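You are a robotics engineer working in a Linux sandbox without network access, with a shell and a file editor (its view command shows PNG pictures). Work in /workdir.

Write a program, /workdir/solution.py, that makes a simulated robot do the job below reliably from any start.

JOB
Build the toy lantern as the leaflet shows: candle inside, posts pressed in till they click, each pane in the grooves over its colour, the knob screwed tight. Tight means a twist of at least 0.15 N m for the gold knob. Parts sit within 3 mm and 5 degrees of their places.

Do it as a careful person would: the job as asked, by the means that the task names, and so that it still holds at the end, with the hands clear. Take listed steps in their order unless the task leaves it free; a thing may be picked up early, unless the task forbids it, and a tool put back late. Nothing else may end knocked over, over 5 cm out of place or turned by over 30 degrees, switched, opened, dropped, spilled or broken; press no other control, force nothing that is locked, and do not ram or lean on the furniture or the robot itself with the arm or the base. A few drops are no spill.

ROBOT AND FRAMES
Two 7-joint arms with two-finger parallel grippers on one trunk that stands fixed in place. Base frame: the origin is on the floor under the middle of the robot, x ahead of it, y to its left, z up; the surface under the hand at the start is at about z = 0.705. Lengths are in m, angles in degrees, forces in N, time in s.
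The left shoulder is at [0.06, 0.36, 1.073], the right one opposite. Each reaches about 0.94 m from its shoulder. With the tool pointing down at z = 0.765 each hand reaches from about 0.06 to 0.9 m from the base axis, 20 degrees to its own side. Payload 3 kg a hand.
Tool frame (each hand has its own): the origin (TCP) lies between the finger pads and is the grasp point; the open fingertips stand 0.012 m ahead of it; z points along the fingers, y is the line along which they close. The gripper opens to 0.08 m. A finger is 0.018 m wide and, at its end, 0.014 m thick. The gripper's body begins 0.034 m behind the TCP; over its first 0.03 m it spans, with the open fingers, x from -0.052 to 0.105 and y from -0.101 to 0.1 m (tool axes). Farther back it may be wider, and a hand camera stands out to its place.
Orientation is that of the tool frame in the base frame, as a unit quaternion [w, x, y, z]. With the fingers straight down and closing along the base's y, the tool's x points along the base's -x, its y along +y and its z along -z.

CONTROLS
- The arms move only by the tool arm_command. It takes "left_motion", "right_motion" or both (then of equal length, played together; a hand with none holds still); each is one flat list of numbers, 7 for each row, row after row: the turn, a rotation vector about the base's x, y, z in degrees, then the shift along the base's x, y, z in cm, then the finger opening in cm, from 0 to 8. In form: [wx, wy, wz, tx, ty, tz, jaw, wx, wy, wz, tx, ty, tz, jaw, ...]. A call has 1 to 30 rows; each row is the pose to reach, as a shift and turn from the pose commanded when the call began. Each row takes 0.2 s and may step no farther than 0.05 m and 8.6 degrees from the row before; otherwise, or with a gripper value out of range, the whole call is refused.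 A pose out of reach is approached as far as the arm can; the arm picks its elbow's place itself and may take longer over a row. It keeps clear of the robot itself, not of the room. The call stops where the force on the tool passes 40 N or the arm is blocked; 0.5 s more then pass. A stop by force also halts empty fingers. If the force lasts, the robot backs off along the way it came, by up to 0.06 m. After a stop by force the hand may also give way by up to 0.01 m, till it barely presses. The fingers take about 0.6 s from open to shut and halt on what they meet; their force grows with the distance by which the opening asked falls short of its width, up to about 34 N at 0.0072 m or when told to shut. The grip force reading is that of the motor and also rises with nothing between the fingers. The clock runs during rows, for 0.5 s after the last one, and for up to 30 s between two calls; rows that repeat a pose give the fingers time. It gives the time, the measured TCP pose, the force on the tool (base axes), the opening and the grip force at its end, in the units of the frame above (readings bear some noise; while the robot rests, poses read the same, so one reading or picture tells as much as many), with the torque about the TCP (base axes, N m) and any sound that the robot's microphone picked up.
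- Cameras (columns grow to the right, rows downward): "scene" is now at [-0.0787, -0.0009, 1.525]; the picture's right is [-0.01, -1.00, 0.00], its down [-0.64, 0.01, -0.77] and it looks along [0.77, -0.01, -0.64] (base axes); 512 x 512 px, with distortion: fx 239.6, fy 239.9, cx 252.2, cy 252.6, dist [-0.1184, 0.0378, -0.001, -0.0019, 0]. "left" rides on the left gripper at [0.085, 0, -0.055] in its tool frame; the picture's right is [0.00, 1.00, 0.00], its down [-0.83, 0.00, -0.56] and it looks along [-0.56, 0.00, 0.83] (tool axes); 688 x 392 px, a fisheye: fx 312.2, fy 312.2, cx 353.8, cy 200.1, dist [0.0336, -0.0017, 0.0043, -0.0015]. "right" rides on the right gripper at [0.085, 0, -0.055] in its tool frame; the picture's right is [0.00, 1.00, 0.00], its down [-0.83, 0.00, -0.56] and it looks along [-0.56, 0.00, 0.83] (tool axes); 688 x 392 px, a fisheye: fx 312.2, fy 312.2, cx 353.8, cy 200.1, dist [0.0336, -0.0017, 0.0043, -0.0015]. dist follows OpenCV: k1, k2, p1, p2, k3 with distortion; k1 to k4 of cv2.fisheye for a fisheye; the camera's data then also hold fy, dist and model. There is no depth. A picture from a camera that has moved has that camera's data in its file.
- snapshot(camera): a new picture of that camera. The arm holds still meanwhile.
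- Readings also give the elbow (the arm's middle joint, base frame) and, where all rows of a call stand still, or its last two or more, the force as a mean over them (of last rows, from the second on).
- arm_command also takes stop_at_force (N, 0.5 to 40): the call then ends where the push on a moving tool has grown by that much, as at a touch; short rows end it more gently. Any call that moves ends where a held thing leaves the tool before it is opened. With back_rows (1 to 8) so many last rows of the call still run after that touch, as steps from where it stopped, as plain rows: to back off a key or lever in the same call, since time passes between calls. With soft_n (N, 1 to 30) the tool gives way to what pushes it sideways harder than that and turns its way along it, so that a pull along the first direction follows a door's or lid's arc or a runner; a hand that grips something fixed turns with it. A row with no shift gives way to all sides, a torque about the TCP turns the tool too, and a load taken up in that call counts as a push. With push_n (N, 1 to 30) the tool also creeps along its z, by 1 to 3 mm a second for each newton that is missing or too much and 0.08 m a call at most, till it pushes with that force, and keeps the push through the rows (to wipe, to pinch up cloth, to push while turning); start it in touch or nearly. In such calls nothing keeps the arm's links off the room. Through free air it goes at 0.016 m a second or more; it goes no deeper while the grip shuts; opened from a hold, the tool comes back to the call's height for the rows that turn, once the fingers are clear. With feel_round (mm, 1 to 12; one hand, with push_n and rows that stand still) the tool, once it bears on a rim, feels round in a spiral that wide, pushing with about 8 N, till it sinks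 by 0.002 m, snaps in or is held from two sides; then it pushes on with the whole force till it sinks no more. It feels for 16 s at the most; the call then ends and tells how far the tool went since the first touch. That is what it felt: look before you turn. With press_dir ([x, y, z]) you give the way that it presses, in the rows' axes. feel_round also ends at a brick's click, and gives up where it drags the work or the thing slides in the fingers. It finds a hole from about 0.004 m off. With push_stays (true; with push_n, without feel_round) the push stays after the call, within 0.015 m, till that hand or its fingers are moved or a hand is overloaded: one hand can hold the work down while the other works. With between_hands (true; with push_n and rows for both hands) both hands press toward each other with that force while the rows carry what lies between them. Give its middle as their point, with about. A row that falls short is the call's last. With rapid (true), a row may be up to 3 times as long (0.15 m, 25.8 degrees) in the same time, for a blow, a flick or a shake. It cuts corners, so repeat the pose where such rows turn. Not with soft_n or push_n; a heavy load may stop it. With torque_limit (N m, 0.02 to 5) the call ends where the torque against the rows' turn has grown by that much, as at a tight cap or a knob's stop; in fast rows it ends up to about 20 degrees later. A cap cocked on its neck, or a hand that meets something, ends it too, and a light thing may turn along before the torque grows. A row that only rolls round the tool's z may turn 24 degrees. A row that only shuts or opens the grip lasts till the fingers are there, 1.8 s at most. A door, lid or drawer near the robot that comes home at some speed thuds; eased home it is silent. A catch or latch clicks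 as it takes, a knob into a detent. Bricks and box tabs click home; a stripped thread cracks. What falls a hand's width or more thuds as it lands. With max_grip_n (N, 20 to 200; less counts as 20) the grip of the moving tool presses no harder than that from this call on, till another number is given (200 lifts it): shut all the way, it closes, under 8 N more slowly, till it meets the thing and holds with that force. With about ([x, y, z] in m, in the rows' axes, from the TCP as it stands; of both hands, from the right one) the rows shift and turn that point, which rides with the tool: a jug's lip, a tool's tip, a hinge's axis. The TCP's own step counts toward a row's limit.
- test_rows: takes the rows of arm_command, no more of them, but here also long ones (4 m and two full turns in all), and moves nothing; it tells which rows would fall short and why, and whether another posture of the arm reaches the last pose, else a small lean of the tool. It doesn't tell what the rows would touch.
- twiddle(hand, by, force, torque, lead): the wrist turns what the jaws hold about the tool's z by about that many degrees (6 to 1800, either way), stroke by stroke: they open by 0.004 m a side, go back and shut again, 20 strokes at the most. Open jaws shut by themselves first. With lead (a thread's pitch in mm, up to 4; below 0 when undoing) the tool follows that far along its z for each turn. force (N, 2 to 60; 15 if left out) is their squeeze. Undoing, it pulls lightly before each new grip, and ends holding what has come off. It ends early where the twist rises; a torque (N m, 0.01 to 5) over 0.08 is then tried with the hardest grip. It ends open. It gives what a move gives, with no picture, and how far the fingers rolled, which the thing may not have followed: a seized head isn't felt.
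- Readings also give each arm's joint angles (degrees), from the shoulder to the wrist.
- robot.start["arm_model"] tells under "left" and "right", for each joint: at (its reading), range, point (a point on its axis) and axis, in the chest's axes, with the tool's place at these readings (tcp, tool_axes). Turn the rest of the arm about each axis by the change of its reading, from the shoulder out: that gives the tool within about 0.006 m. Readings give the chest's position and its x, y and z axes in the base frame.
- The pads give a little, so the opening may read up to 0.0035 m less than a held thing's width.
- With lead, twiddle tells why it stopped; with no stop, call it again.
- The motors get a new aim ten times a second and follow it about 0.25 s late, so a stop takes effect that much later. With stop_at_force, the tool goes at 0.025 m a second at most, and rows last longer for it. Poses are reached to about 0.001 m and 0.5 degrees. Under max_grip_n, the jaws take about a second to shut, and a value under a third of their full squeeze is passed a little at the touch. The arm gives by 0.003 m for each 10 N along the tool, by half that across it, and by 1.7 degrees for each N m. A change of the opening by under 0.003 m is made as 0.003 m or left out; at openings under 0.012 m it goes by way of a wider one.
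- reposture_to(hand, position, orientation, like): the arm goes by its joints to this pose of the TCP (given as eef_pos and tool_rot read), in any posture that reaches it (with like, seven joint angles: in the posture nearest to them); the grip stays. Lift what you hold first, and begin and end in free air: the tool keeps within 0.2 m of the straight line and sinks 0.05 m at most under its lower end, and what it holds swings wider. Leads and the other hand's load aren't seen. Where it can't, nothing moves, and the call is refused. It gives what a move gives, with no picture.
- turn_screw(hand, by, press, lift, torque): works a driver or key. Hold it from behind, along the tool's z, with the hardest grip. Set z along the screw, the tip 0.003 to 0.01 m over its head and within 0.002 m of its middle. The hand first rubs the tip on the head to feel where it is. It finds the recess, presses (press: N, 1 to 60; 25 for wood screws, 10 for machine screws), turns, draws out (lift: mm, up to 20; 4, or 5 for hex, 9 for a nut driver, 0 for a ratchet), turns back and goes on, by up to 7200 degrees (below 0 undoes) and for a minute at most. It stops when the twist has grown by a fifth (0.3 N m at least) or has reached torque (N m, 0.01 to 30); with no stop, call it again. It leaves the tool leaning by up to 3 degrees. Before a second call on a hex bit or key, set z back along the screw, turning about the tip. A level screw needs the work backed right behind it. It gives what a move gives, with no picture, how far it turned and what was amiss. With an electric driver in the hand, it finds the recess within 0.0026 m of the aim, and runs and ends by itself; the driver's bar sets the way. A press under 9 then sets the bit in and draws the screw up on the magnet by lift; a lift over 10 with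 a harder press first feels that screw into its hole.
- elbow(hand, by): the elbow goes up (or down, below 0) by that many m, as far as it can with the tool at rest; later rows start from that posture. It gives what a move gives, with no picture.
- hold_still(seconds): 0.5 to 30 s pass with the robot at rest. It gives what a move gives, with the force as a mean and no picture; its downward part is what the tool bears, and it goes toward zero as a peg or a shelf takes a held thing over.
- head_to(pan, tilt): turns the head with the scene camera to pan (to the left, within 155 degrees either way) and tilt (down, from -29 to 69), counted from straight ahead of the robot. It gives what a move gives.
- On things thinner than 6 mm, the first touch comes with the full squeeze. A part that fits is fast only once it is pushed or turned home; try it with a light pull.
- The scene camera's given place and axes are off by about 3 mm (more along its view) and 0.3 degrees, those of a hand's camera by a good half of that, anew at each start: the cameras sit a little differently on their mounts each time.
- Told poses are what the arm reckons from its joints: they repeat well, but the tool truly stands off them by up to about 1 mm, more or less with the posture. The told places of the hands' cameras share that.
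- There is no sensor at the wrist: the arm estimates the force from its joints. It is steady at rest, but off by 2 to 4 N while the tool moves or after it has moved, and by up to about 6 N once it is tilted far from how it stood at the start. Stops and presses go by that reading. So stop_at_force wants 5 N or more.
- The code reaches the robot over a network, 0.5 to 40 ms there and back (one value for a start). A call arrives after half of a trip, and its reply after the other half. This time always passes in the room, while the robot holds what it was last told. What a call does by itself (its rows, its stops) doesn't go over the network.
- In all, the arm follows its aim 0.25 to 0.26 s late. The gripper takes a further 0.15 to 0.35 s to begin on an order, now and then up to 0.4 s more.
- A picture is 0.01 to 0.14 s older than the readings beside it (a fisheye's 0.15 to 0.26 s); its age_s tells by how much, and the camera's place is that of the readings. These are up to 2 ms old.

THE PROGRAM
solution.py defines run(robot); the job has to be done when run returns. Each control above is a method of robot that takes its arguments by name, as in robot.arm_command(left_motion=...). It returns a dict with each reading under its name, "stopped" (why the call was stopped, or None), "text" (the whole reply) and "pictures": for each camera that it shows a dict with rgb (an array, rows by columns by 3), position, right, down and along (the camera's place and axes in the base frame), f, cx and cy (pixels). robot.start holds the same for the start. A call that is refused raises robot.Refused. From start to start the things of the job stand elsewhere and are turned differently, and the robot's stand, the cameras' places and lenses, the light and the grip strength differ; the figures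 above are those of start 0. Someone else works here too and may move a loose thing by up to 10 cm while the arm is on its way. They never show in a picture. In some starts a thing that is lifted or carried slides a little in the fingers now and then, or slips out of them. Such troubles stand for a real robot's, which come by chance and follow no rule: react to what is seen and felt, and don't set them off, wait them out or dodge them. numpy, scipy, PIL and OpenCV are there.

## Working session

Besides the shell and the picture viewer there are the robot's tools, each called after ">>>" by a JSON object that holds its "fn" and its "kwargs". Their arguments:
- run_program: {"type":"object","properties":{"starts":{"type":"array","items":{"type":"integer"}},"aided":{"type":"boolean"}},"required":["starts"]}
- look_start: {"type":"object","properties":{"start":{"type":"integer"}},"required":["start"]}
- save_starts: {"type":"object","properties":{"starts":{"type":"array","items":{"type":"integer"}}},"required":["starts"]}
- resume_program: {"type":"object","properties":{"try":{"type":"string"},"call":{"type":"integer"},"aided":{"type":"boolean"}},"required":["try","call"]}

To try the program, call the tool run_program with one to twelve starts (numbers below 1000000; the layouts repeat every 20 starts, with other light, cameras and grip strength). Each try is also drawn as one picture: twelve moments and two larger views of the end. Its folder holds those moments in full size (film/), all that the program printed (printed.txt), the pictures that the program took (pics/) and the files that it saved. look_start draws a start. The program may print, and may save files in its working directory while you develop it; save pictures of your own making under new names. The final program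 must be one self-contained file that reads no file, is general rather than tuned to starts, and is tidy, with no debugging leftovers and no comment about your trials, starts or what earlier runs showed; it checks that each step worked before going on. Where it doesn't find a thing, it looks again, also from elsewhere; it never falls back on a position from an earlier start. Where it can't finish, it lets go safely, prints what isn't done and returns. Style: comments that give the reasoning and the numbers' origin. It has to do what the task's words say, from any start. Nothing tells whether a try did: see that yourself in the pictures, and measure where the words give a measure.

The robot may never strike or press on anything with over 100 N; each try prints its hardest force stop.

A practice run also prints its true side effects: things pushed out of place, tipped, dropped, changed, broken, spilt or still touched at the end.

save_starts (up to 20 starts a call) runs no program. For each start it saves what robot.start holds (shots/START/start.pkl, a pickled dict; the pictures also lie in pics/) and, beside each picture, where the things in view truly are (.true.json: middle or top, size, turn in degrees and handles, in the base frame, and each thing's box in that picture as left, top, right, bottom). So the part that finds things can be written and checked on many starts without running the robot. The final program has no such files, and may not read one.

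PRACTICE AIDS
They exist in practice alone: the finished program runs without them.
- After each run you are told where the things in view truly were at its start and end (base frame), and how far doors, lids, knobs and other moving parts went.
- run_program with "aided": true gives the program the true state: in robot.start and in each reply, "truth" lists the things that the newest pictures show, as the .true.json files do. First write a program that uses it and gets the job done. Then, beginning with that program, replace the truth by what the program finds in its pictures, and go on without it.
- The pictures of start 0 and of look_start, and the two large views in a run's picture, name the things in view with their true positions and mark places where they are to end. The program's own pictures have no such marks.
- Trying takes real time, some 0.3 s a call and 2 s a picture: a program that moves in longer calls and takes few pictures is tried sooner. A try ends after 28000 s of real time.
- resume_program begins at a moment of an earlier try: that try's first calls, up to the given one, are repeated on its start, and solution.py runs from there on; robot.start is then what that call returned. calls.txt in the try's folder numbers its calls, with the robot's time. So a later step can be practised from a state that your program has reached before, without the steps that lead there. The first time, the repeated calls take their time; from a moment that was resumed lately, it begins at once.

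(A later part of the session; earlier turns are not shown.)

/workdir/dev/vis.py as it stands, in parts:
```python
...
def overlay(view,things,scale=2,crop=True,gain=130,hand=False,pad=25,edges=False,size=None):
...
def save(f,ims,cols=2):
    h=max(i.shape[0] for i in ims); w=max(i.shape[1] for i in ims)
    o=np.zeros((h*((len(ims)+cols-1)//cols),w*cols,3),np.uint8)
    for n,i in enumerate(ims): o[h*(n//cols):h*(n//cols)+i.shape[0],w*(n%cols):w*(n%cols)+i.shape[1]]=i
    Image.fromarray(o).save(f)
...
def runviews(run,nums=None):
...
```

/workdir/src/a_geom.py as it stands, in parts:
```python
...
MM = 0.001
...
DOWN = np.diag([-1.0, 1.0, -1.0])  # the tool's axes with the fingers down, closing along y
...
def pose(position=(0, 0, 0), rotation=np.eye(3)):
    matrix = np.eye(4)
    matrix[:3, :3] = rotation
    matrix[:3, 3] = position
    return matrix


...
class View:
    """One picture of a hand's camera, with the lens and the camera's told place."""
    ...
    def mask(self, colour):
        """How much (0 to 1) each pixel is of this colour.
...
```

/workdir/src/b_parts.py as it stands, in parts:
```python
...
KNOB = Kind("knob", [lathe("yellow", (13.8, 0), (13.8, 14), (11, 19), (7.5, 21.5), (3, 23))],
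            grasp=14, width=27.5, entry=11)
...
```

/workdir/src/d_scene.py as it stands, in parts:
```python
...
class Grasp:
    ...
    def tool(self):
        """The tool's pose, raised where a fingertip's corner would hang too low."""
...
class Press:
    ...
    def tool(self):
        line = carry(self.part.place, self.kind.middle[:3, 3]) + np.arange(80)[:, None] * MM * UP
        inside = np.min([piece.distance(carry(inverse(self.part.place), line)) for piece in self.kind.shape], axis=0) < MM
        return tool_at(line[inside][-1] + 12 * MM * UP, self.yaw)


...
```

```bash
cd /workdir
awk '/> build_in knob/{f=1} f' runs/044_start524/log.txt | cut -c1-150 | awk '/> survey/{s=1} /> find_lantern/{s=0} !(s && /^    c/)' | grep -v "^> find\|^> survey" | head -130
```

```text
> build_in knob 
> fetch knob 
> sight right knob
    c400 t565 r [460.6 -1.6 970.8 0.1 0.1 64.8] F -0.6 -1.0 0.0 Tz 0.1 w 45.8    G 0.0 E 138 J 10 7 33 127 -5 47 -20
   refine knob [85] [463.0 -1.3 705.0 0.0 0.0 0.0] d [1.6 0.8 -0.1 0.0 0.0 0.0] 1.00
   fit sight [85] [463.0 -1.3 705.0 0.0 0.0 0.0] d [0.0 0.0 -0.0 0.0 0.0 0.0] 1.00
    c403 t567 r [462.9 -0.6 970.7 0.1 0.3 29.7] F -0.5 -1.1 0.3 Tz 0.2 w 45.8    G 0.1 E 138 J 12 7 30 127 -4 47 15
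    c404 t571 r [462.8 -1.3 892.0 0.1 0.3 29.9] F -0.6 -0.4 0.4 Tz 0.22 w 45.8    G 0.0 E 136 J 14 16 27 129 -12 37 20
    c405 t574 r [463.1 -0.7 814.2 0.2 -0.2 29.9] F -0.7 -1.6 0.8 Tz 0.11 w 45.8    G 0.1 E 132 J 19 26 21 128 -20 28 26
    c406 t578 r [462.8 -1.7 755.1 0.1 0.3 29.9] F -1.2 -0.8 0.8 Tz 0.26 w 45.8    G 0.1 E 129 J 21 35 18 126 -26 23 30
   refine knob [85, 86] [463.4 -1.3 705.2 0.0 0.0 0.0] d [0.5 0.1 0.2 0.0 0.0 0.0] 0.79
   fit sight [86] [463.7 -1.1 705.1 0.0 0.0 0.0] d [0.3 0.1 -0.1 0.0 0.0 0.0] 0.73
< sight True 
> grip right knob
    c408 t579 r [462.8 -0.7 750.0 0.1 -0.2 30.4] F 0.3 -1.3 0.7 Tz 0.12 w 45.8    G 0.1 E 128 J 22 36 17 126 -26 22 30
    c409 t581 r [463.9 -1.3 719.3 0.2 -0.2 29.9] F 0.0 -0.6 -0.5 Tz 0.24 w 45.8    G 0.0 E 126 J 24 40 14 123 -28 19 32
    c410 t583 r [464.2 -1.4 719.3 0.0 0.4 29.9] F -0.7 -0.3 -1.2 Tz 0.17 w 27.3    G 28.6 E 126 J 24 40 14 123 -28 20 31
< grip True 
> lift right 
    c411 t584 r [463.8 -1.5 743.4 0.0 0.4 29.9] F 0.3 -2.1 -1.3 Tz 0.02 w 27.3   T[1, 0, 2] tilt 0 G 29.9 E 128 J 22 37 16 125 -26 22 30
> aim right 
    c413 t588 r [549.1 -14.2 976.0 -0.1 -0.1 99.1] F -0.5 -2.5 0.4 Tz 0.17 w 27.3   T[1, 0, 3] tilt 0 G 28.9 E 136 J 4 17 33 114 -12 52 -56
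    c414 t591 r [661.7 -33.7 976.0 -0.1 -0.1 -168.9] F -0.6 -0.6 -1.0 Tz 0.02 w 27.3   T[0, -1, 3] tilt 0 G 29.7 E 129 J -6 37 43 91 -27 63 -147
   fit see_grip [87] [659.7 -35.0 975.3 0.0 -0.0 -168.8] d [2.5 0.0 -0.6 0.0 0.0 0.0] 0.57
   fit see_grip [87] [658.9 -35.1 974.5 0.0 -0.1 -168.8] d [3.3 -0.0 -1.4 0.0 0.1 0.0] 0.64
   fit see_lantern [87] [662.8 -33.6 729.3 0.0 -0.1 -78.5] d [0.5 -0.2 0.3 0.1 -0.0 -0.0] 0.88
    c417 t593 r [665.4 -31.9 972.7 0.4 -0.6 -168.3] F -0.5 -1.2 -0.4 Tz 0.11 w 27.3   T[1, -1, 3] tilt 0 G 28.9 E 129 J -6 37 43 91 -28 62 -148
   fit see_grip [88] [664.9 -32.9 971.7 0.0 -0.1 -168.3] d [0.8 0.0 -0.8 0.0 0.1 0.0] 0.65
   fit see_grip [88] [662.9 -33.3 969.7 0.0 -0.1 -168.3] d [2.9 -0.0 -2.8 0.0 0.1 0.0] 0.61
   fit see_lantern [88] [662.5 -33.6 729.2 0.0 -0.1 -78.4] d [-0.1 -0.3 0.2 0.1 -0.0 0.1] 0.79
> enter right 
    c419 t595 r [665.5 -32.3 945.1 -0.1 -0.1 -168.3] F 0.7 -1.1 0.3 Tz 0.07 w 27.3   T[1, 0, 3] tilt 0 G 29.0 E 128 J -5 39 42 91 -29 60 -147
    c420 t596 r [665.5 -32.4 945.1 -0.1 -0.1 -168.3] F 0.6 -1.0 0.3 Tz 0.05 w 27.3   T[1, 0, 3] tilt 0 G 29.3 E 128 J -5 39 42 91 -29 60 -147
    c421 t598 r [665.7 -33.2 940.2 0.0 -0.1 -168.3] F 0.4 -1.2 0.6 Tz 0.06 w 27.3 row 6 (right hand): TOUCH  T[0, 0, 2] tilt 0 G 29.0 E 128 J -5 40 41
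< enter True 
> press_home right 
    c422 t599 r [665.8 -33.2 940.2 0.0 -0.2 -168.3] F -0.2 -1.7 4.2 Tz 0.05 w 27.3   T[0, 0, 2] tilt 0 G 29.0 E 128 J -5 40 41 92 -29 60 -147
    c423 t600 r [666.5 -34.1 940.1 0.1 -0.7 151.6] F 0.7 -4.5 5.9 Tz 0.1 w 27.3   T[0, 0, 2] tilt 0 G 28.7 E 129 J 0 37 34 92 -24 58 -110
< press_home True 
> screw right
    c424 t603 r [666.2 -33.1 939.9 -0.3 0.3 -8.6] F -1.2 -2.4 3.9 Tz -0.2 w 26.9   T[1, 0, 2] tilt 0 G 29.1 E 130 J 23 32 7 92 -4 56 40
    c425 t604 r [666.0 -33.5 939.7 0.5 0.3 -70.2] F -1.3 -3.6 5.8 Tz 0.26 w 26.9   T[2, 0, 2] tilt 1 G 29.2 E 130 J 31 32 -4 92 3 55 97
> regrip right 
    c426 t605 r [665.4 -32.4 940.2 0.4 0.4 -70.1] F -0.1 -2.6 -1.4 Tz 0.14 w 26.9   T[1, 0, 2] tilt 1 G 28.7 E 130 J 31 32 -4 92 3 56 97
    c427 t606 r [665.6 -33.3 940.3 0.5 0.3 -70.1] F -0.1 -2.2 -0.8 Tz 0.24 w 45.1  ['heard: thud']  G 0.0 E 130 J 31 32 -4 93 3 56 97
    c428 t607 r [666.8 -33.7 940.6 -0.1 0.3 -70.0] F 0.9 -1.9 -0.5 Tz 0.01 w 45.1    G 0.1 E 130 J 31 32 -4 92 3 56 97
    c429 t609 r [665.8 -34.3 940.3 0.2 -0.2 90.2] F -0.3 -1.0 0.2 Tz 0.26 w 45.1    G 0.1 E 129 J 9 34 23 93 -15 56 -53
    c430 t611 r [666.4 -34.1 940.2 -0.2 0.2 -139.9] F -0.2 0.0 -1.0 Tz 0.07 w 45.1    G 0.0 E 127 J -7 41 44 91 -32 61 -174
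    c431 t612 r [666.7 -34.2 938.4 -0.2 0.2 -140.0] F -0.3 -0.1 -0.1 Tz 0.14 w 45.1    G 0.1 E 127 J -7 41 44 91 -32 61 -174
    c432 t613 r [666.6 -34.2 938.6 -0.2 0.2 -140.0] F 0.0 0.2 0.5 Tz 0.19 w 0.0    G 22.5 E 127 J -7 41 44 91 -32 61 -174
    c433 t614 r [666.6 -34.1 937.9 -0.2 0.2 -140.1] F -0.5 -0.6 -0.8 Tz 0.06 w 45.1    G 0.0 E 127 J -7 41 44 91 -32 61 -174
> trace right knob 
> inspect right knob 
   fit see_lantern [89] [663.3 -33.0 729.3 0.1 0.1 -78.8] d [-0.4 0.9 0.3 -0.0 0.1 -0.4] 0.55
   fit inspect [89] [663.5 -33.2 915.3 0.1 0.1 -78.8] d [0.0 0.0 0.0 0.0 0.0 0.0] 0.00
   fit inspect [89] [663.5 -33.2 922.3 0.1 0.1 -78.8] d [0.0 0.0 0.0 0.0 0.0 0.0] 0.00
    c436 t617 r [662.2 -32.7 980.7 0.2 -0.4 164.8] F 0.2 0.4 -1.2 Tz 0.12 w 45.1    G 0.0 E 130 J -1 34 37 91 -22 62 -124
   fit see_lantern [90] [662.5 -32.6 728.0 0.0 -0.0 -78.4] d [-0.5 -0.8 -1.0 0.0 0.0 0.4] 0.60
   fit inspect [90] [662.4 -32.7 914.0 0.0 -0.0 -78.4] d [0.0 0.0 0.0 0.0 0.0 0.0] 0.00
   fit inspect [90] [662.4 -32.7 921.0 0.0 -0.0 -78.4] d [0.0 0.0 0.0 0.0 0.0 0.0] 0.00
    c439 t621 r [662.1 -33.2 980.5 -0.1 -0.1 75.0] F -0.8 0.7 -0.3 Tz 0.14 w 45.1    G 0.0 E 131 J 11 30 22 92 -12 60 -39
   fit see_lantern [91] [663.5 -32.2 728.3 0.0 0.0 -78.2] d [-0.2 1.1 -0.7 -0.0 0.0 0.2] 0.61
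   fit inspect [91] [663.5 -32.3 914.3 0.0 0.0 -78.2] d [0.0 0.0 0.0 0.0 0.0 0.0] 0.00
   fit inspect [91] [663.5 -32.3 921.3 0.0 0.0 -78.2] d [0.0 0.0 0.0 0.0 0.0 0.0] 0.00
< inspect  
< find_lantern True [661.9 -32.8 729.0 0.0 0.0 -78.3]
< find_parts False  trays 2
> inspect right knob 
    c466 t661 r [662.1 -32.0 980.6 -0.2 0.3 75.0] F -0.6 -1.5 -0.7 Tz 0.06 w 80.1    G 0.1 E 130 J 10 31 23 91 -13 61 -39
   fit see_lantern [100] [663.3 -32.5 728.0 0.0 0.0 -78.4] d [-0.0 1.4 -1.0 -0.0 0.0 -0.2] 0.60
   fit inspect [100] [663.4 -32.5 914.0 0.0 0.0 -78.4] d [0.0 0.0 0.0 0.0 0.0 0.0] 0.00
   fit inspect [100] [663.4 -32.5 921.0 0.0 0.0 -78.4] d [0.0 0.0 0.0 0.0 0.0 0.0] 0.00
    c469 t665 r [661.9 -32.0 980.6 -0.1 0.4 165.2] F -1.2 -0.8 -0.1 Tz 0.1 w 80.1    G 0.1 E 130 J -1 34 37 91 -22 63 -124
   fit see_lantern [101] [662.3 -32.7 728.0 0.1 -0.0 -78.5] d [-0.0 -1.0 -1.0 0.0 0.0 -0.1] 0.59
   fit inspect [101] [662.2 -32.9 914.0 0.1 -0.0 -78.5] d [0.0 0.0 0.0 0.0 0.0 -0.0] 0.00
   fit inspect [101] [662.2 -32.9 921.0 0.1 -0.0 -78.5] d [0.0 0.0 0.0 0.0 0.0 -0.0] 0.00
< inspect  
> fetch knob 
< find_lantern True [662.0 -33.0 728.9 0.0 0.0 -78.2]
< find_parts False  trays 2
< find_lantern True [662.1 -32.9 729.4 0.0 0.0 -78.0]
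< find_parts True knob[743.3 -292.8 705.1 0.0 0.0 0.0] trays 2
> sight right knob
    c523 t744 l [460.4 420.0 1020.7 0.0 15.1 -0.1] F 1.7 -0.8 0.6 Tz -0.13 w 79.8    G 0.1 E 140 J -34 -14 25 138 3 70 -12
    c525 t746 r [743.7 -292.9 970.7 -0.2 -0.1 35.0] F -0.6 -0.8 0.1 Tz 0.1 w 45.8    G 0.1 E 130 J -12 32 22 91 -13 60 -22
   refine knob [118] [742.5 -291.3 710.0 0.0 0.0 0.0] d [-0.8 1.5 4.9 0.0 0.0 0.0] 0.79
   fit sight [118] [742.5 -291.3 710.0 0.0 0.0 0.0] d [-0.0 -0.0 0.0 0.0 0.0 0.0] 0.79
    c528 t748 r [742.3 -290.9 971.2 0.3 -0.3 -0.2] F 0.0 -1.1 0.1 Tz 0.18 w 45.8    G 0.0 E 131 J -8 30 16 92 -9 59 11
    c529 t752 r [742.1 -291.0 892.5 0.3 -0.2 -0.0] F -0.3 -1.9 0.0 Tz 0.09 w 45.8    G 0.0 E 128 J -7 36 15 95 -11 50 12
    c530 t755 r [742.9 -291.0 819.0 0.3 0.2 0.1] F -1.1 -1.8 -0.3 Tz 0.11 w 45.8    G 0.0 E 125 J -5 44 13 94 -12 44 13
    c531 t759 r [741.9 -291.8 760.1 -0.2 -0.2 0.1] F 0.4 -2.3 -0.1 Tz 0.09 w 45.8    G 0.0 E 121 J -5 50 12 92 -15 39 15
   refine knob [118, 119] [741.5 -291.4 709.9 0.0 0.0 0.0] d [-1.0 -0.1 -0.1 0.0 0.0 0.0] 0.54
   fit sight [119] [741.3 -291.5 709.9 0.0 0.0 0.0] d [-0.2 -0.1 -0.0 0.0 0.0 0.0] 0.45
< sight False 
< find_lantern True [662.4 -33.1 729.4 0.0 0.0 -78.3]
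< find_parts True knob[748.8 -288.3 718.9 0.0 -0.0 -60.8]FALLEN trays 2
> drag_clear knob 
> sight right knob
    c560 t808 l [460.7 420.6 1020.6 -0.1 14.9 -0.0] F -0.2 -1.5 -1.1 Tz 0.02 w 79.8    G 0.1 E 140 J -42 -15 33 138 6 70 -14
    c562 t811 r [739.2 -294.3 971.6 -0.1 0.1 64.9] F 0.1 -0.7 -0.5 Tz 0.12 w 0.0    G 23.4 E 130 J -14 31 23 92 -14 60 -51
   refine knob [128] [749.9 -287.2 718.8 0.0 -0.0 -59.3] d [-0.4 -0.1 -1.5 0.0 1.5 0.0] 0.90
   fit sight [128] [749.9 -287.3 718.8 0.0 -0.0 -59.3] d [0.0 0.0 0.0 0.0 0.0 0.0] 0.87
    c565 t813 r [739.5 -292.5 972.3 0.1 0.0 29.8] F 0.3 -2.0 0.0 Tz 0.22 w 0.0    G 23.1 E 131 J -9 30 17 93 -10 59 -18
    c566 t817 r [739.6 -292.7 892.9 0.1 0.0 30.0] F 0.3 -0.9 -0.3 Tz 0.18 w 0.0    G 22.8 E 128 J -8 36 16 95 -12 50 -18
    c567 t820 r [739.7 -292.9 819.1 0.1 0.0 30.0] F -0.1 -1.4 0.4 Tz -0.1 w 0.0    G 23.0 E 125 J -6 43 14 95 -14 44 -16
    c568 t824 r [740.2 -293.2 759.3 0.1 0.0 30.1] F -1.3 -1.7 -0.3 Tz 0.13 w 0.0    G 22.7 E 121 J -5 50 12 92 -15 39 -16
   refine knob [128, 129] [749.1 -286.0 719.2 0.0 -0.0 -57.4] d [-1.5 0.4 0.0 0.0 1.9 0.0] 0.76
   fit sight [129] [748.9 -286.0 719.7 -0.1 0.1 -57.3] d [-0.1 0.5 0.2 -0.2 0.1 -0.0] 0.76
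< sight True 
    c570 t828 r [739.6 -292.4 748.0 0.1 0.0 30.1] F 0.5 -1.6 0.3 Tz 0.14 w 0.0 row 9 (right hand): TOUCH   G 22.2 E 121 J -5 52 12 92 -15 38 -16
    c571 t830 r [740.8 -292.8 748.0 0.1 -0.3 30.0] F 1.0 -2.3 4.8 Tz 0.14 w 0.0    G 22.9 E 121 J -5 52 12 92 -15 38 -16
    c572 t831 r [743.6 -301.9 748.0 0.2 -0.2 30.1] F 0.5 -0.8 6.6 Tz 0.03 w 0.0    G 22.6 E 120 J -6 52 12 91 -15 38 -17
    c573 t832 r [745.9 -311.8 748.0 -0.2 -0.3 30.1] F -0.2 -0.5 7.2 Tz 0.22 w 0.0    G 22.7 E 120 J -6 52 12 91 -15 38 -17
    c574 t833 r [747.9 -321.9 747.8 -0.1 -0.4 30.2] F 0.4 -0.1 7.6 Tz 0.24 w 0.0    G 22.2 E 120 J -7 52 12 90 -15 39 -18
    c575 t834 r [747.1 -321.6 755.3 -0.3 -0.2 30.1] F 0.6 -0.1 -0.7 Tz 0.23 w 0.0    G 23.0 E 121 J -7 51 12 91 -15 39 -18
< find_lantern True [662.2 -33.0 728.9 0.0 0.0 -78.3]
< find_parts True knob[742.1 -297.8 709.9 0.0 0.0 0.0] trays 2
> sight right knob
    c601 t874 r [741.7 -297.2 970.7 0.1 0.4 35.4] F -0.1 -1.9 0.1 Tz 0.13 w 45.8    G 0.1 E 130 J -10 31 18 92 -10 60 -24
   refine knob [138] [744.4 -297.6 710.0 0.0 0.0 0.0] d [2.3 0.2 0.1 0.0 0.0 0.0] 0.77
   fit sight [138] [744.4 -297.6 710.0 0.0 0.0 0.0] d [0.0 -0.0 0.0 0.0 0.0 0.0] 0.73
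    c604 t875 r [744.6 -296.8 970.9 0.2 -0.3 -0.3] F 0.0 -1.5 -0.6 Tz 0.16 w 45.8    G 0.1 E 131 J -5 30 12 92 -7 59 9
    c605 t879 r [744.1 -296.5 892.7 0.2 -0.2 -0.0] F 0.1 -0.4 1.4 Tz 0.05 w 45.8    G 0.0 E 128 J -4 36 11 94 -8 50 10
    c606 t883 r [744.5 -298.0 819.0 0.2 -0.2 -0.0] F 0.0 -1.3 -0.2 Tz 0.05 w 45.8    G 0.0 E 125 J -3 43 9 94 -9 43 10
    c607 t886 r [744.1 -297.3 759.7 -0.3 0.3 -0.0] F 0.0 -1.0 -0.3 Tz 0.13 w 45.8    G 0.0 E 121 J -2 50 8 91 -10 40 11
   refine knob [138, 139] [743.8 -296.2 709.9 0.0 0.0 0.0] d [-0.6 1.4 -0.1 0.0 0.0 0.0] 0.56
   fit sight [139] [743.5 -296.1 710.0 0.0 0.0 0.0] d [-0.3 0.1 0.1 0.0 0.0 0.0] 0.56
< sight True 
> grip right knob
    c609 t887 r [743.2 -295.3 754.4 0.2 0.2 0.0] F 0.3 -1.8 0.1 Tz 0.07 w 45.8    G 0.0 E 121 J -2 51 8 91 -10 39 11
```

```bash
cd /workdir && cat dev/show.py | head -50; cat dev/vis.py | head -70; awk '/> build_in knob/{f=1} f' runs/044_start524/log.txt | cut -c1-150 | awk '/> survey/{s=1} /> find_lantern/{s=0} !(s && /^    c/)' | grep -v "^> find\|^> survey" | sed -n 131,175p
```

```text
# show.py run kind view [view..]: overlay of the logged refine result + mask
exec(open('/workdir/dev/vis.py').read())
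import re
run,name=sys.argv[1:3]; ns=[int(a) for a in sys.argv[3:]]
K={k.name:k for k,_ in STEPS}[name]; V=runviews(run,ns); ims=[]
for n in ns:
    l=[l for l in open(f'/workdir/runs/{run}/log.txt') if re.match(rf'\s+refine {name} \[(\d+, )?{n}\]',l)][0]
    a=[float(x) for x in l.split('] [')[1].split(']')[0].split()]
    p=pose(np.array(a[:3])/1000,turn(a[3],a[4],0)@turn(z=a[5])); v=V[n]
    ims.append(overlay(v,[(K.shape,p)],size=400,pad=50,gain=170))
    w=View.__new__(View); w.__dict__=dict(v.__dict__); w.rgb=np.dstack([v.mask(K.shape[0].colour)]*3)
    ims.append(overlay(w,[(K.shape,p)],size=400,pad=50,gain=200))
save('/tmp/a.png',ims,4)
import sys,glob,pickle,json,os
import numpy as np, cv2
from PIL import Image
G={}
src=''.join(open(f).read() for f in sorted(glob.glob('/workdir/src/*.py')))
exec(compile(src,'src_all','exec'),globals())
def loadpic(f):
    if f.endswith('.pkl'): return list(pickle.load(open(f,'rb'))['pictures'].values())[0]
    p=json.load(open(f[:-4]+'.json')); p['rgb']=np.array(Image.open(f).convert('RGB')); return p
def overlay(view,things,scale=2,crop=True,gain=130,hand=False,pad=25,edges=False,size=None):
    im=np.clip(view.rgb**0.8*gain,0,255).astype(np.uint8)
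    P=[]
    for shape,place in things+([([p for p,_ in view.hand[1:]],view.tool)] if hand else []):
        for pc in shape:
            pts,px,n=outline(view,pc,place,2.0)
            hid=view.hidden(carry(place,pts),[(o,place) for o in shape if o is not pc],pc.colour) if pc.colour!='hand' else np.zeros(len(px),bool)
            P.append((px,hid))
    allp=np.concatenate([p for p,h in P])
    x0,y0,x1,y1=0,0,im.shape[1],im.shape[0]
    if crop:
        x0,y0=np.maximum(allp.min(0)-pad,0).astype(int); x1,y1=np.minimum(allp.max(0)+pad,[x1,y1]).astype(int)
    if size: scale=size/max(x1-x0,y1-y0)
    im=cv2.resize(im[y0:y1,x0:x1],None,fx=scale,fy=scale,interpolation=cv2.INTER_CUBIC)
    for px,hid in P:
        for p,h in zip(px,hid):
            q=((p-[x0,y0]+.5)*scale-.5)
            if abs(q).max()<5000: cv2.circle(im,(int(q[0]*16),int(q[1]*16)),14 if not h else 6,(0,255,255) if not h else (0,0,255),-1,cv2.LINE_AA,4)
    return im[::-1,::-1]
def save(f,ims,cols=2):
    h=max(i.shape[0] for i in ims); w=max(i.shape[1] for i in ims)
    o=np.zeros((h*((len(ims)+cols-1)//cols),w*cols,3),np.uint8)
    for n,i in enumerate(ims): o[h*(n//cols):h*(n//cols)+i.shape[0],w*(n%cols):w*(n%cols)+i.shape[1]]=i
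    Image.fromarray(o).save(f)
def p6(T): return np.round(np.r_[T[:3,3]*1000,turn_of(T[:3,:3]@turn(z=-yaw_of(T)))[:2],yaw_of(T)],2)
np.set_printoptions(suppress=True,linewidth=200)
def runviews(run,nums=None):
    d=glob.glob(f'/workdir/runs/{run}*')[0] if not os.path.isdir(run) else run
    fs=[f for f in sorted(glob.glob(d+'/pics/*.png'),key=lambda f:int(os.path.basename(f).split('_')[0])) if not os.path.basename(f).startswith('000')]
    out={}
    for l,f in zip(open(d+'/views.txt'),fs):
        n,h,w,m=json.loads(l)[:4]
        if nums is None or n in nums: out[n]=View(loadpic(f),w,np.array(m))
    return out
    c610 t889 r [743.3 -296.0 724.5 0.2 -0.2 -0.0] F 1.3 -1.0 0.7 Tz 0.14 w 45.8    G 0.0 E 119 J -2 54 8 90 -10 36 11
    c611 t891 r [743.4 -296.5 724.5 -0.2 -0.2 0.0] F 0.3 -0.1 -0.1 Tz 0.21 w 28.0    G 28.5 E 119 J -1 54 7 90 -10 36 12
< grip True 
> lift right 
    c612 t892 r [743.5 -296.8 747.6 -0.2 -0.2 0.0] F 0.7 -2.1 -0.6 Tz -0.14 w 28.0   T[2, 0, 6] tilt 121 G 29.3 E 121 J -1 51 8 91 -10 38 11
> aim right 
    c614 t896 r [706.9 -175.9 977.2 0.1 -0.1 87.6] F 0.1 -1.6 -1.2 Tz 0.2 w 28.0   T[1, 0, 6] tilt 121 G 28.6 E 131 J -7 29 28 95 -15 59 -62
    c615 t900 r [662.8 -32.5 976.0 -0.1 0.3 -168.3] F -0.4 -1.6 -0.9 Tz 0.15 w 26.9   T[2, 0, 6] tilt 121 G 25.1 E 128 J -8 39 47 90 -30 65 -146
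   fit see_grip [140] [660.1 -33.8 975.9 0.0 -0.1 -168.3] d [2.9 -0.1 -0.2 -0.0 0.1 -0.0] 0.60
   fit see_grip [140] [661.2 -33.6 977.1 0.0 -0.0 -168.3] d [1.8 -0.1 1.0 -0.0 0.0 -0.0] 0.66
   fit see_lantern [140] [662.2 -33.6 728.4 -0.0 0.1 -78.4] d [0.6 -0.1 -0.6 -0.1 0.0 -0.1] 0.92
    c618 t902 r [664.5 -32.5 970.0 -0.1 0.3 -168.3] F 0.2 0.1 0.4 Tz 0.23 w 26.9   T[2, 0, 6] tilt 121 G 25.1 E 128 J -8 39 46 90 -31 64 -146
   fit see_grip [141] [664.3 -33.4 969.6 0.0 -0.0 -168.3] d [0.4 0.1 -0.3 -0.0 0.0 -0.0] 0.72
   fit see_grip [141] [664.3 -33.4 969.6 -0.0 -0.0 -168.3] d [0.4 0.0 -0.3 0.0 0.0 0.0] 0.72
   fit see_lantern [141] [662.9 -33.1 728.8 0.0 0.0 -78.6] d [-0.3 0.8 -0.2 -0.0 0.0 -0.2] 0.82
> enter right 
    c620 t904 r [664.7 -32.1 945.6 0.3 0.3 -168.3] F -1.4 -1.8 6.3 Tz 0.05 w 26.9   T[2, -1, 6] tilt 121 G 25.0 E 127 J -8 41 45 91 -32 62 -146
    c621 t905 r [665.0 -32.0 945.3 0.3 0.3 -168.3] F 1.2 -0.9 -0.6 Tz 0.04 w 26.9 row 3 (right hand): TOUCH  T[2, -1, 5] tilt 122 G 25.0 E 127 J -8 41
    c622 t922 r [670.3 -27.2 941.3 0.2 0.4 -168.0] F 3.7 -4.1 5.6 Tz 0.14 w 26.9  ['the right tool went since the first touch: [0.0047, 0.0045, -0.004
< enter True 
> press_home right 
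    c623 t923 r [663.9 -29.9 942.4 0.1 0.2 -168.5] F 3.2 0.8 8.4 Tz 0.15 w 26.9   T[2, 0, 5] tilt 122 G 25.3 E 127 J -7 41 45 91 -32 61 -145
    c624 t925 r [665.0 -32.3 942.9 0.1 -0.0 151.5] F 2.0 -3.6 4.3 Tz -0.05 w 26.9   T[2, 0, 5] tilt 122 G 25.4 E 128 J -2 38 38 92 -26 59 -108
< press_home True 
> screw right
    c625 t927 r [663.5 -32.5 943.5 0.2 -0.6 -8.5] F -1.2 -4.0 5.8 Tz 0.21 w 26.9   T[3, 0, 5] tilt 123 G 25.5 E 130 J 20 32 10 94 -6 55 41
    c626 t929 r [662.2 -30.0 942.0 -0.4 -0.4 -69.9] F -3.2 0.6 5.0 Tz 0.07 w 26.9   T[2, 0, 6] tilt 123 G 24.9 E 130 J 30 32 -1 93 0 55 99
> regrip right 
    c627 t930 r [662.6 -31.5 943.2 -0.6 -0.1 -70.0] F -1.2 -0.4 -0.8 Tz 0.15 w 26.9   T[3, 0, 5] tilt 123 G 25.4 E 130 J 30 32 -1 93 0 56 99
    c628 t930 r [663.3 -31.5 943.5 -0.6 -0.1 -70.0] F -1.6 -1.2 -0.3 Tz 0.18 w 46.2    G 0.7 E 130 J 30 32 -1 93 0 56 99
    c629 t931 r [664.0 -32.1 940.4 0.3 -0.0 -69.9] F -1.8 -1.4 -0.1 Tz 0.21 w 46.2    G 1.0 E 130 J 29 32 -1 93 1 55 98
    c630 t933 r [664.6 -31.4 940.4 -0.2 0.1 90.6] F 0.5 -2.1 -0.9 Tz 0.16 w 45.8  ['heard: thud']  G 0.1 E 129 J 8 35 25 92 -17 57 -52
    c631 t935 r [665.3 -32.2 939.6 0.2 -0.4 -140.0] F 0.7 -1.6 -1.2 Tz 0.15 w 45.8  ['heard: thud, thud']  G 0.0 E 127 J -9 42 48 91 -35 61 -172
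    c632 t936 r [664.1 -31.9 938.7 0.2 0.2 -140.1] F 0.2 -1.0 -0.8 Tz 0.09 w 45.8    G 0.1 E 127 J -9 43 48 91 -34 62 -172
    c633 t938 r [664.6 -31.7 938.9 -0.2 0.2 -140.1] F -1.5 -2.6 6.9 Tz 0.04 w 0.0    G 21.9 E 127 J -9 43 47 91 -34 62 -172
    c634 t939 r [664.3 -32.2 937.5 -0.2 0.2 -140.1] F -0.2 -2.3 -0.6 Tz 0.12 w 45.1    G 0.1 E 127 J -9 43 47 91 -34 62 -172
> trace right knob 
> inspect right knob 
   fit see_lantern [142] [662.8 -32.3 729.1 -0.0 -0.0 -80.2] d [-0.9 0.1 0.1 0.0 -0.0 -1.7] 0.57
   fit inspect [142] [662.7 -32.2 915.1 -0.0 -0.0 -80.2] d [0.0 0.0 0.0 0.0 0.0 -0.0] 0.00
   fit inspect [142] [662.7 -32.2 922.1 -0.0 -0.0 -80.2] d [0.0 0.0 0.0 0.0 0.0 -0.0] 0.00
    c637 t942 r [662.9 -32.5 979.8 0.2 -0.1 164.9] F -0.1 -1.7 -1.6 Tz 0.1 w 45.1    G 0.0 E 129 J -4 35 40 91 -25 63 -122
   fit see_lantern [143] [662.0 -31.7 727.9 -0.0 -0.0 -79.9] d [-0.7 -0.7 -1.1 -0.0 -0.0 0.4] 0.60
   fit inspect [143] [662.0 -31.6 913.9 -0.0 -0.0 -79.9] d [0.0 0.0 0.0 0.0 0.0 0.0] 0.00
   fit inspect [143] [662.0 -31.6 920.9 -0.0 -0.0 -79.9] d [0.0 0.0 0.0 0.0 0.0 0.0] 0.00
```

```bash
cd /workdir && sed -n 78,300p src/a_geom.py
```

```text
    vector = np.asarray(vector, float)
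    return vector / (np.linalg.norm(vector, axis=-1, keepdims=True) + 1e-12)


# ---------------------------------------------------------------- shapes

class Piece:
    """A convex piece of one colour, from its corner points in mm."""

    def __init__(self, colour, points):
        self.colour = colour
        self.points = np.asarray(points, float) * MM
        self.faces = np.unique(ConvexHull(self.points).equations.round(9), axis=0)

    def distance(self, points):
        """How far points lie outside the piece (below 0: inside); too short off its corners."""
        return (points @ self.faces[:, :3].T + self.faces[:, 3]).max(axis=-1)

    def blocks(self, eye, points, margin, beyond):
        """Which sight lines from eye to points pass through the piece, grown by margin.

        With beyond, a hit behind the point counts too."""
        normals = self.faces[:, :3]
        slack = margin - self.faces[:, 3] - normals @ eye
        rate = (points - eye) @ normals.T
        reach = slack / np.where(np.abs(rate) < 1e-12, 1e-12, rate)
        enter = np.where(rate < 0, reach, 0).max(axis=1)
        leave = np.where(rate >= 0, reach, np.inf).min(axis=1)
        return (enter < leave) & (beyond | (enter < 1))


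def box(colour, xs, ys, zs):
    return Piece(colour, [(x, y, z) for x in xs for y in ys for z in zs])


def lathe(colour, *rings):
    """A round piece through the given (radius, height) rings."""
    angles = np.linspace(0, 2 * np.pi, 32, endpoint=False)
    return Piece(colour, [(r * np.cos(a), r * np.sin(a), z) for r, z in rings for a in angles])


def fingers(opening):
    """Both fingers and the gripper's body in the tool frame, as things that hide the view."""
    pieces = [box("hand", (-52, 45), (-101, 101), (-64, -34))]
    for side in (-1, 1):
        y = opening / MM / 2
        pieces.append(box("hand", (-10, 10), (side * (y - 1), side * (y + 15)), (-12, 12.5)))
        pieces.append(Piece("hand", [(x, side * (y + dy), z) for x in (-12, 12) for dy, z in
                                     ((5, -8), (16, -2), (22, -36), (48, -36), (42, -20))]))
    return pieces


# ---------------------------------------------------------------- pictures

def ramp(value, low, high):
    return np.clip((value - low) / (high - low), 0, 1)


class View:
    """One picture of a hand's camera, with the lens and the camera's told place."""

    def __init__(self, picture, opening, mount):
        axes = np.array([picture["right"], picture["down"], picture["along"]], float).T
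        self.told = pose(picture["position"], Rotation.from_matrix(axes).as_matrix())
        self.focal = np.array([picture["f"], picture["fy"]], float)
        self.centre = np.array([picture["cx"], picture["cy"]], float)
        self.lens = np.array(picture["dist"], float)
        self.set_mount(mount)
        self.tool = self.told @ inverse(TOLD_MOUNT)
        self.hand = [(piece, self.tool) for piece in fingers(opening)]
        # The gripper's grey body fills the two lower corners of every picture: dividing by it
        # takes out exposure and colour cast.
        rgb = picture["rgb"].astype(np.float32) + 2
        grey = np.median(np.concatenate([rgb[-14:-2, 30:70], rgb[-14:-2, -58:-28]], 1), (0, 1))
        self.rgb = cv2.GaussianBlur(rgb / grey.astype(np.float32), (0, 0), 0.6)
        self.rgb *= self.tint()
        self.masks = {}

    def tint(self):
        """The factors that give the table's wood its usual colour: a window's light may fall on it
        and not on the gripper."""
        steps = np.linspace(-0.25, 0.25, 41)
        points = np.dstack(np.meshgrid(self.eye[0] + steps, self.eye[1] + steps, [TABLE_Z])).reshape(-1, 3)
        pixels = self.project(points)
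        logs = np.log(sample(self.rgb, pixels[None])[0][self.within(pixels) & ~self.hidden(points, ())])
        off = -np.diff(logs, axis=1) - WOOD
        off = off[(np.linalg.norm(off, axis=1) < 0.3) & (logs.max(axis=1) > -1.1)]
        red, blue = np.median(off, axis=0) if len(off) > 50 else (0, 0)
        return np.exp([-red, 0, blue]).astype(np.float32)

    def set_mount(self, mount):
        self.camera = self.told @ nudge(mount)
        self.eye = self.camera[:3, 3]

    def mask(self, colour):
        """How much (0 to 1) each pixel is of this colour.

        The limits, in log ratios, run halfway between the wood and each paint."""
        if colour not in self.masks:
            logs = np.log(cv2.GaussianBlur(self.rgb, (0, 0), 0.7))
            rg, gb = logs[..., 0] - logs[..., 1], logs[..., 1] - logs[..., 2]
            light = logs.max(axis=2)
            lit = ramp(light, -1.7, -1.3)
            if colour == "red":
                mask = ramp(rg - 0.6 * gb, 0.12, 0.32) * lit
            elif colour == "yellow":
                mask = ramp(gb, 0.58, 0.78) * ramp(rg, -0.15, 0) * ramp(rg, 0.75, 0.55) * lit
            elif colour == "green":
                mask = ramp(rg, -0.2, -0.45) * ramp(gb, 0.15, 0.35) * lit
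            elif colour == "white":
                mask = ramp(gb + rg, 0.40, 0.27) * ramp(gb, -0.3, -0.15) * ramp(light, -1, -0.7)
            elif colour == "black":  # darker than all round it: shaded wood is as dark as a post's glossy side
                around = cv2.morphologyEx(light, cv2.MORPH_CLOSE, np.ones((61, 61)))
                mask = ramp(around - light, 0.2, 1.1) * ramp(np.hypot(rg, gb), 1.0, 0.75)
            else:  # a pane: red and yellow, the one printed on the other
                mask = np.maximum(self.mask("red"), ramp(gb + rg, 0.85, 1.05) * ramp(rg, -0.15, 0) * lit)
            self.masks[colour] = mask.astype(np.float32)
        return self.masks[colour]

    def project(self, points, camera=None):
        """Pixels of base-frame points (cv2.fisheye's model)."""
        camera = self.camera if camera is None else camera
        local = (np.asarray(points, float) - camera[:3, 3]) @ camera[:3, :3]
        radius = np.hypot(local[..., 0], local[..., 1]) + 1e-12
        angle = np.minimum(np.arctan2(radius, local[..., 2]), 1.5)
        bent = angle * np.polyval([*self.lens[::-1], 1], angle ** 2)
        return local[..., :2] * (bent / radius)[..., None] * self.focal + self.centre

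    def within(self, pixels, border=4):
        """Which pixels lie in the picture and inside the lens's dark rim (1.08 f from the middle)."""
        height, width = self.rgb.shape[:2]
        inside = (pixels > border).all(-1) & (pixels < np.array([width, height]) - 1 - border).all(-1)
        return inside & (np.linalg.norm((pixels - self.centre) / self.focal, axis=-1) < 1.08)

    def hidden(self, points, others, colour=None):
        """Which points are hidden by the hand or other pieces, or lie before their own colour."""
        result = np.zeros(len(points), bool)
        for piece, place in [*self.hand, *others]:
            back = inverse(place)
            same = piece.colour == colour
            result |= piece.blocks(carry(back, self.eye), carry(back, points), 0.5 * MM, same)
        return result


def sample(image, pixels):
    pixels = pixels.astype(np.float32)
    return cv2.remap(image, pixels[..., 0], pixels[..., 1], cv2.INTER_LINEAR,
                     borderMode=cv2.BORDER_REPLICATE)


# The hand cameras look 34.17 degrees (0.5617 : 0.8273) off the tool's z, toward the fingers.
TOLD_MOUNT = pose(CAMERA_IN_TOOL, turn(y=-34.17) @ turn(z=90))


# ---------------------------------------------------------------- fitting shapes to pictures

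def outline(view, piece, place, spacing=3.0):
    """Points on the piece's outline (own frame), their pixels and outward directions."""
    world = carry(place, piece.points)
    sight = unit(world - view.eye)
    ahead = unit(sight.mean(axis=0))
    across = unit(np.cross(ahead, view.camera[:3, 1]))
    flat = sight @ np.array([across, np.cross(ahead, across)]).T / np.maximum(sight @ ahead, 0.05)[:, None]
    ring = cv2.convexHull((flat * 1000).astype(np.float32), returnPoints=False)[:, 0]
    ring = np.append(ring, ring[0])
    along = np.append(0, np.cumsum(np.linalg.norm(np.diff(sight[ring], axis=0), axis=1)))
    stops = np.linspace(0, along[-1], int(np.clip(along[-1] * view.focal[0] / spacing, 12, 150)), endpoint=False)
    edge = np.searchsorted(along, stops, side="right") - 1
    share = ((stops - along[edge]) / np.diff(along)[edge])[:, None]
    start, end = piece.points[ring[edge]], piece.points[ring[edge + 1]]
    points = start + share * (end - start)
    pixels = view.project(carry(place, points))
    tangent = unit(view.project(carry(place, points + 0.01 * (end - start))) - pixels)
    normal = tangent[:, ::-1] * [1, -1]
    inward = view.project(carry(place, points + 0.01 * (piece.points.mean(axis=0) - points))) - pixels
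    normal *= -np.sign((normal * inward).sum(axis=1))[:, None]
    return points, pixels, normal


def match_edges(view, shape, place, reach, others):
    """For each visible outline point, the nearby pixel where its colour really ends."""
    found = []
    steps = np.arange(-reach - 3.5, reach + 3.6, 0.5)
    for piece in shape:
        if piece.colour is None:
            continue
        points, pixels, normal = outline(view, piece, place)
        rest = [(other, place) for other in shape if other is not piece]
        keep = view.within(pixels) & ~view.hidden(carry(place, points), [*rest, *others], piece.colour)
        if not keep.any():
            continue
        points, pixels, normal = points[keep], pixels[keep], normal[keep]
        line = pixels[:, None] + steps[:, None] * normal[:, None]
        side = (normal[:, ::-1] * [1, -1])[:, None]
        colours = sum(sample(view.rgb, line + k * side) for k in (-1, 0, 1)) / 3
        inside = sample(view.mask(piece.colour), line)
        slope = np.linalg.norm(colours[:, 2:] - colours[:, :-2], axis=2)[:, 5:-5]
        own = np.maximum(inside[:, 1:-13], inside[:, 4:-10])
        beyond = np.minimum(inside[:, 10:-4], inside[:, 13:-1])
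        peak = (slope[:, 1:-1] >= slope[:, :-2]) & (slope[:, 1:-1] > slope[:, 2:])
        change = np.maximum(own - beyond, 0)
        merit = peak * change * slope[:, 1:-1] * np.exp(-0.7 * (steps[7:-7] / reach) ** 2)
        rows, best = np.arange(len(points)), merit.argmax(axis=1)
        before, top, after = (slope[rows, best + k] for k in range(3))
        fine = np.clip(0.5 * (before - after) / np.minimum(before - 2 * top + after, -1e-9), -1, 1)
        offset = steps[7:-7][best] + 0.5 * fine
        good = (merit[rows, best] > 0) & (change[rows, best] > 0.3)
        found.append(np.column_stack([points, pixels + offset[:, None] * normal, normal, good]))
    return np.concatenate(found) if found else np.zeros((0, 8))


def misses(view, edges, place, camera=None):
    """Distances in pixels, across the outline, from the model's points to the edges found."""
    return ((view.project(carry(place, edges[:, :3]), camera) - edges[:, 3:5]) * edges[:, 5:7]).sum(axis=1)


def robust_solve(residuals, x, spread, scale):
    """Gauss-Newton with Cauchy weights; spread is each unknown's expected size (0 fixes it).

    Neighbouring edge points err together, so each counts as if it were 1 px uncertain."""
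    free = np.flatnonzero(spread)
    x = x.copy()
    for _ in range(4):
```

```bash
cd /workdir && sed -n 300,330p src/a_geom.py; cat > dev/t40.py <<'E'
# overlay of the knob in the fingers: nominal (truth T) vs picture
exec(open('/workdir/dev/vis.py').read())
ims=[]
for run,ns in (('044_start524',[87,88,140,141]),):
    V=runviews(run,ns)
    for n in ns:
        v=V[n]; p=v.tool@pose(np.array([0.5,0,14])*MM, DOWN)
        ims.append(overlay(v,[(KNOB.shape,p)],size=400,pad=40,gain=150))
        w=View.__new__(View); w.__dict__=dict(v.__dict__); w.rgb=np.dstack([v.mask('yellow')]*3)
        ims.append(overlay(w,[(KNOB.shape,p)],size=400,pad=40,gain=200))
save('/tmp/a.png',ims,4)
E
python3 dev/t40.py
```

```text
    for _ in range(4):
        now = residuals(x)
        slopes = np.column_stack([(residuals(x + 1e-3 * spread * (np.arange(len(x)) == k)) - now) * 1e3
                                  for k in free])
        weighted = slopes.T / (1 + (now / scale) ** 2)
        x[free] -= spread[free] * np.linalg.solve(weighted @ slopes + np.eye(len(free)),
                                                  weighted @ now + x[free] / spread[free])
    return x


def fit(shape, guess, views, spread, reaches=(12, 6, 3, 2), others=()):
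    """Refine a pose on the pictures' edges. Returns it with the share of the outline that fits.

    spread: how far the guess may be off along (mm) and about (degrees) the part's own axes."""
    spread = np.array(spread, float) * [MM, MM, MM, 1, 1, 1]
    x = np.zeros(6)
    for reach in reaches:
        every = [match_edges(view, shape, guess @ nudge(x), reach, others) for view in views]
        edges = [each[each[:, 7] > 0] for each in every]
        if sum(map(len, edges)) < 8:
            return guess, 0.0

        def residuals(six):
            place = guess @ nudge(six)
            return np.concatenate([misses(view, each, place) for view, each in zip(views, edges)])

        x = robust_solve(residuals, x, spread, reach / 4)
    return guess @ nudge(x), (np.abs(residuals(x)) < 1.2).sum() / sum(map(len, every))


# ---------------------------------------------------------------- searching
```

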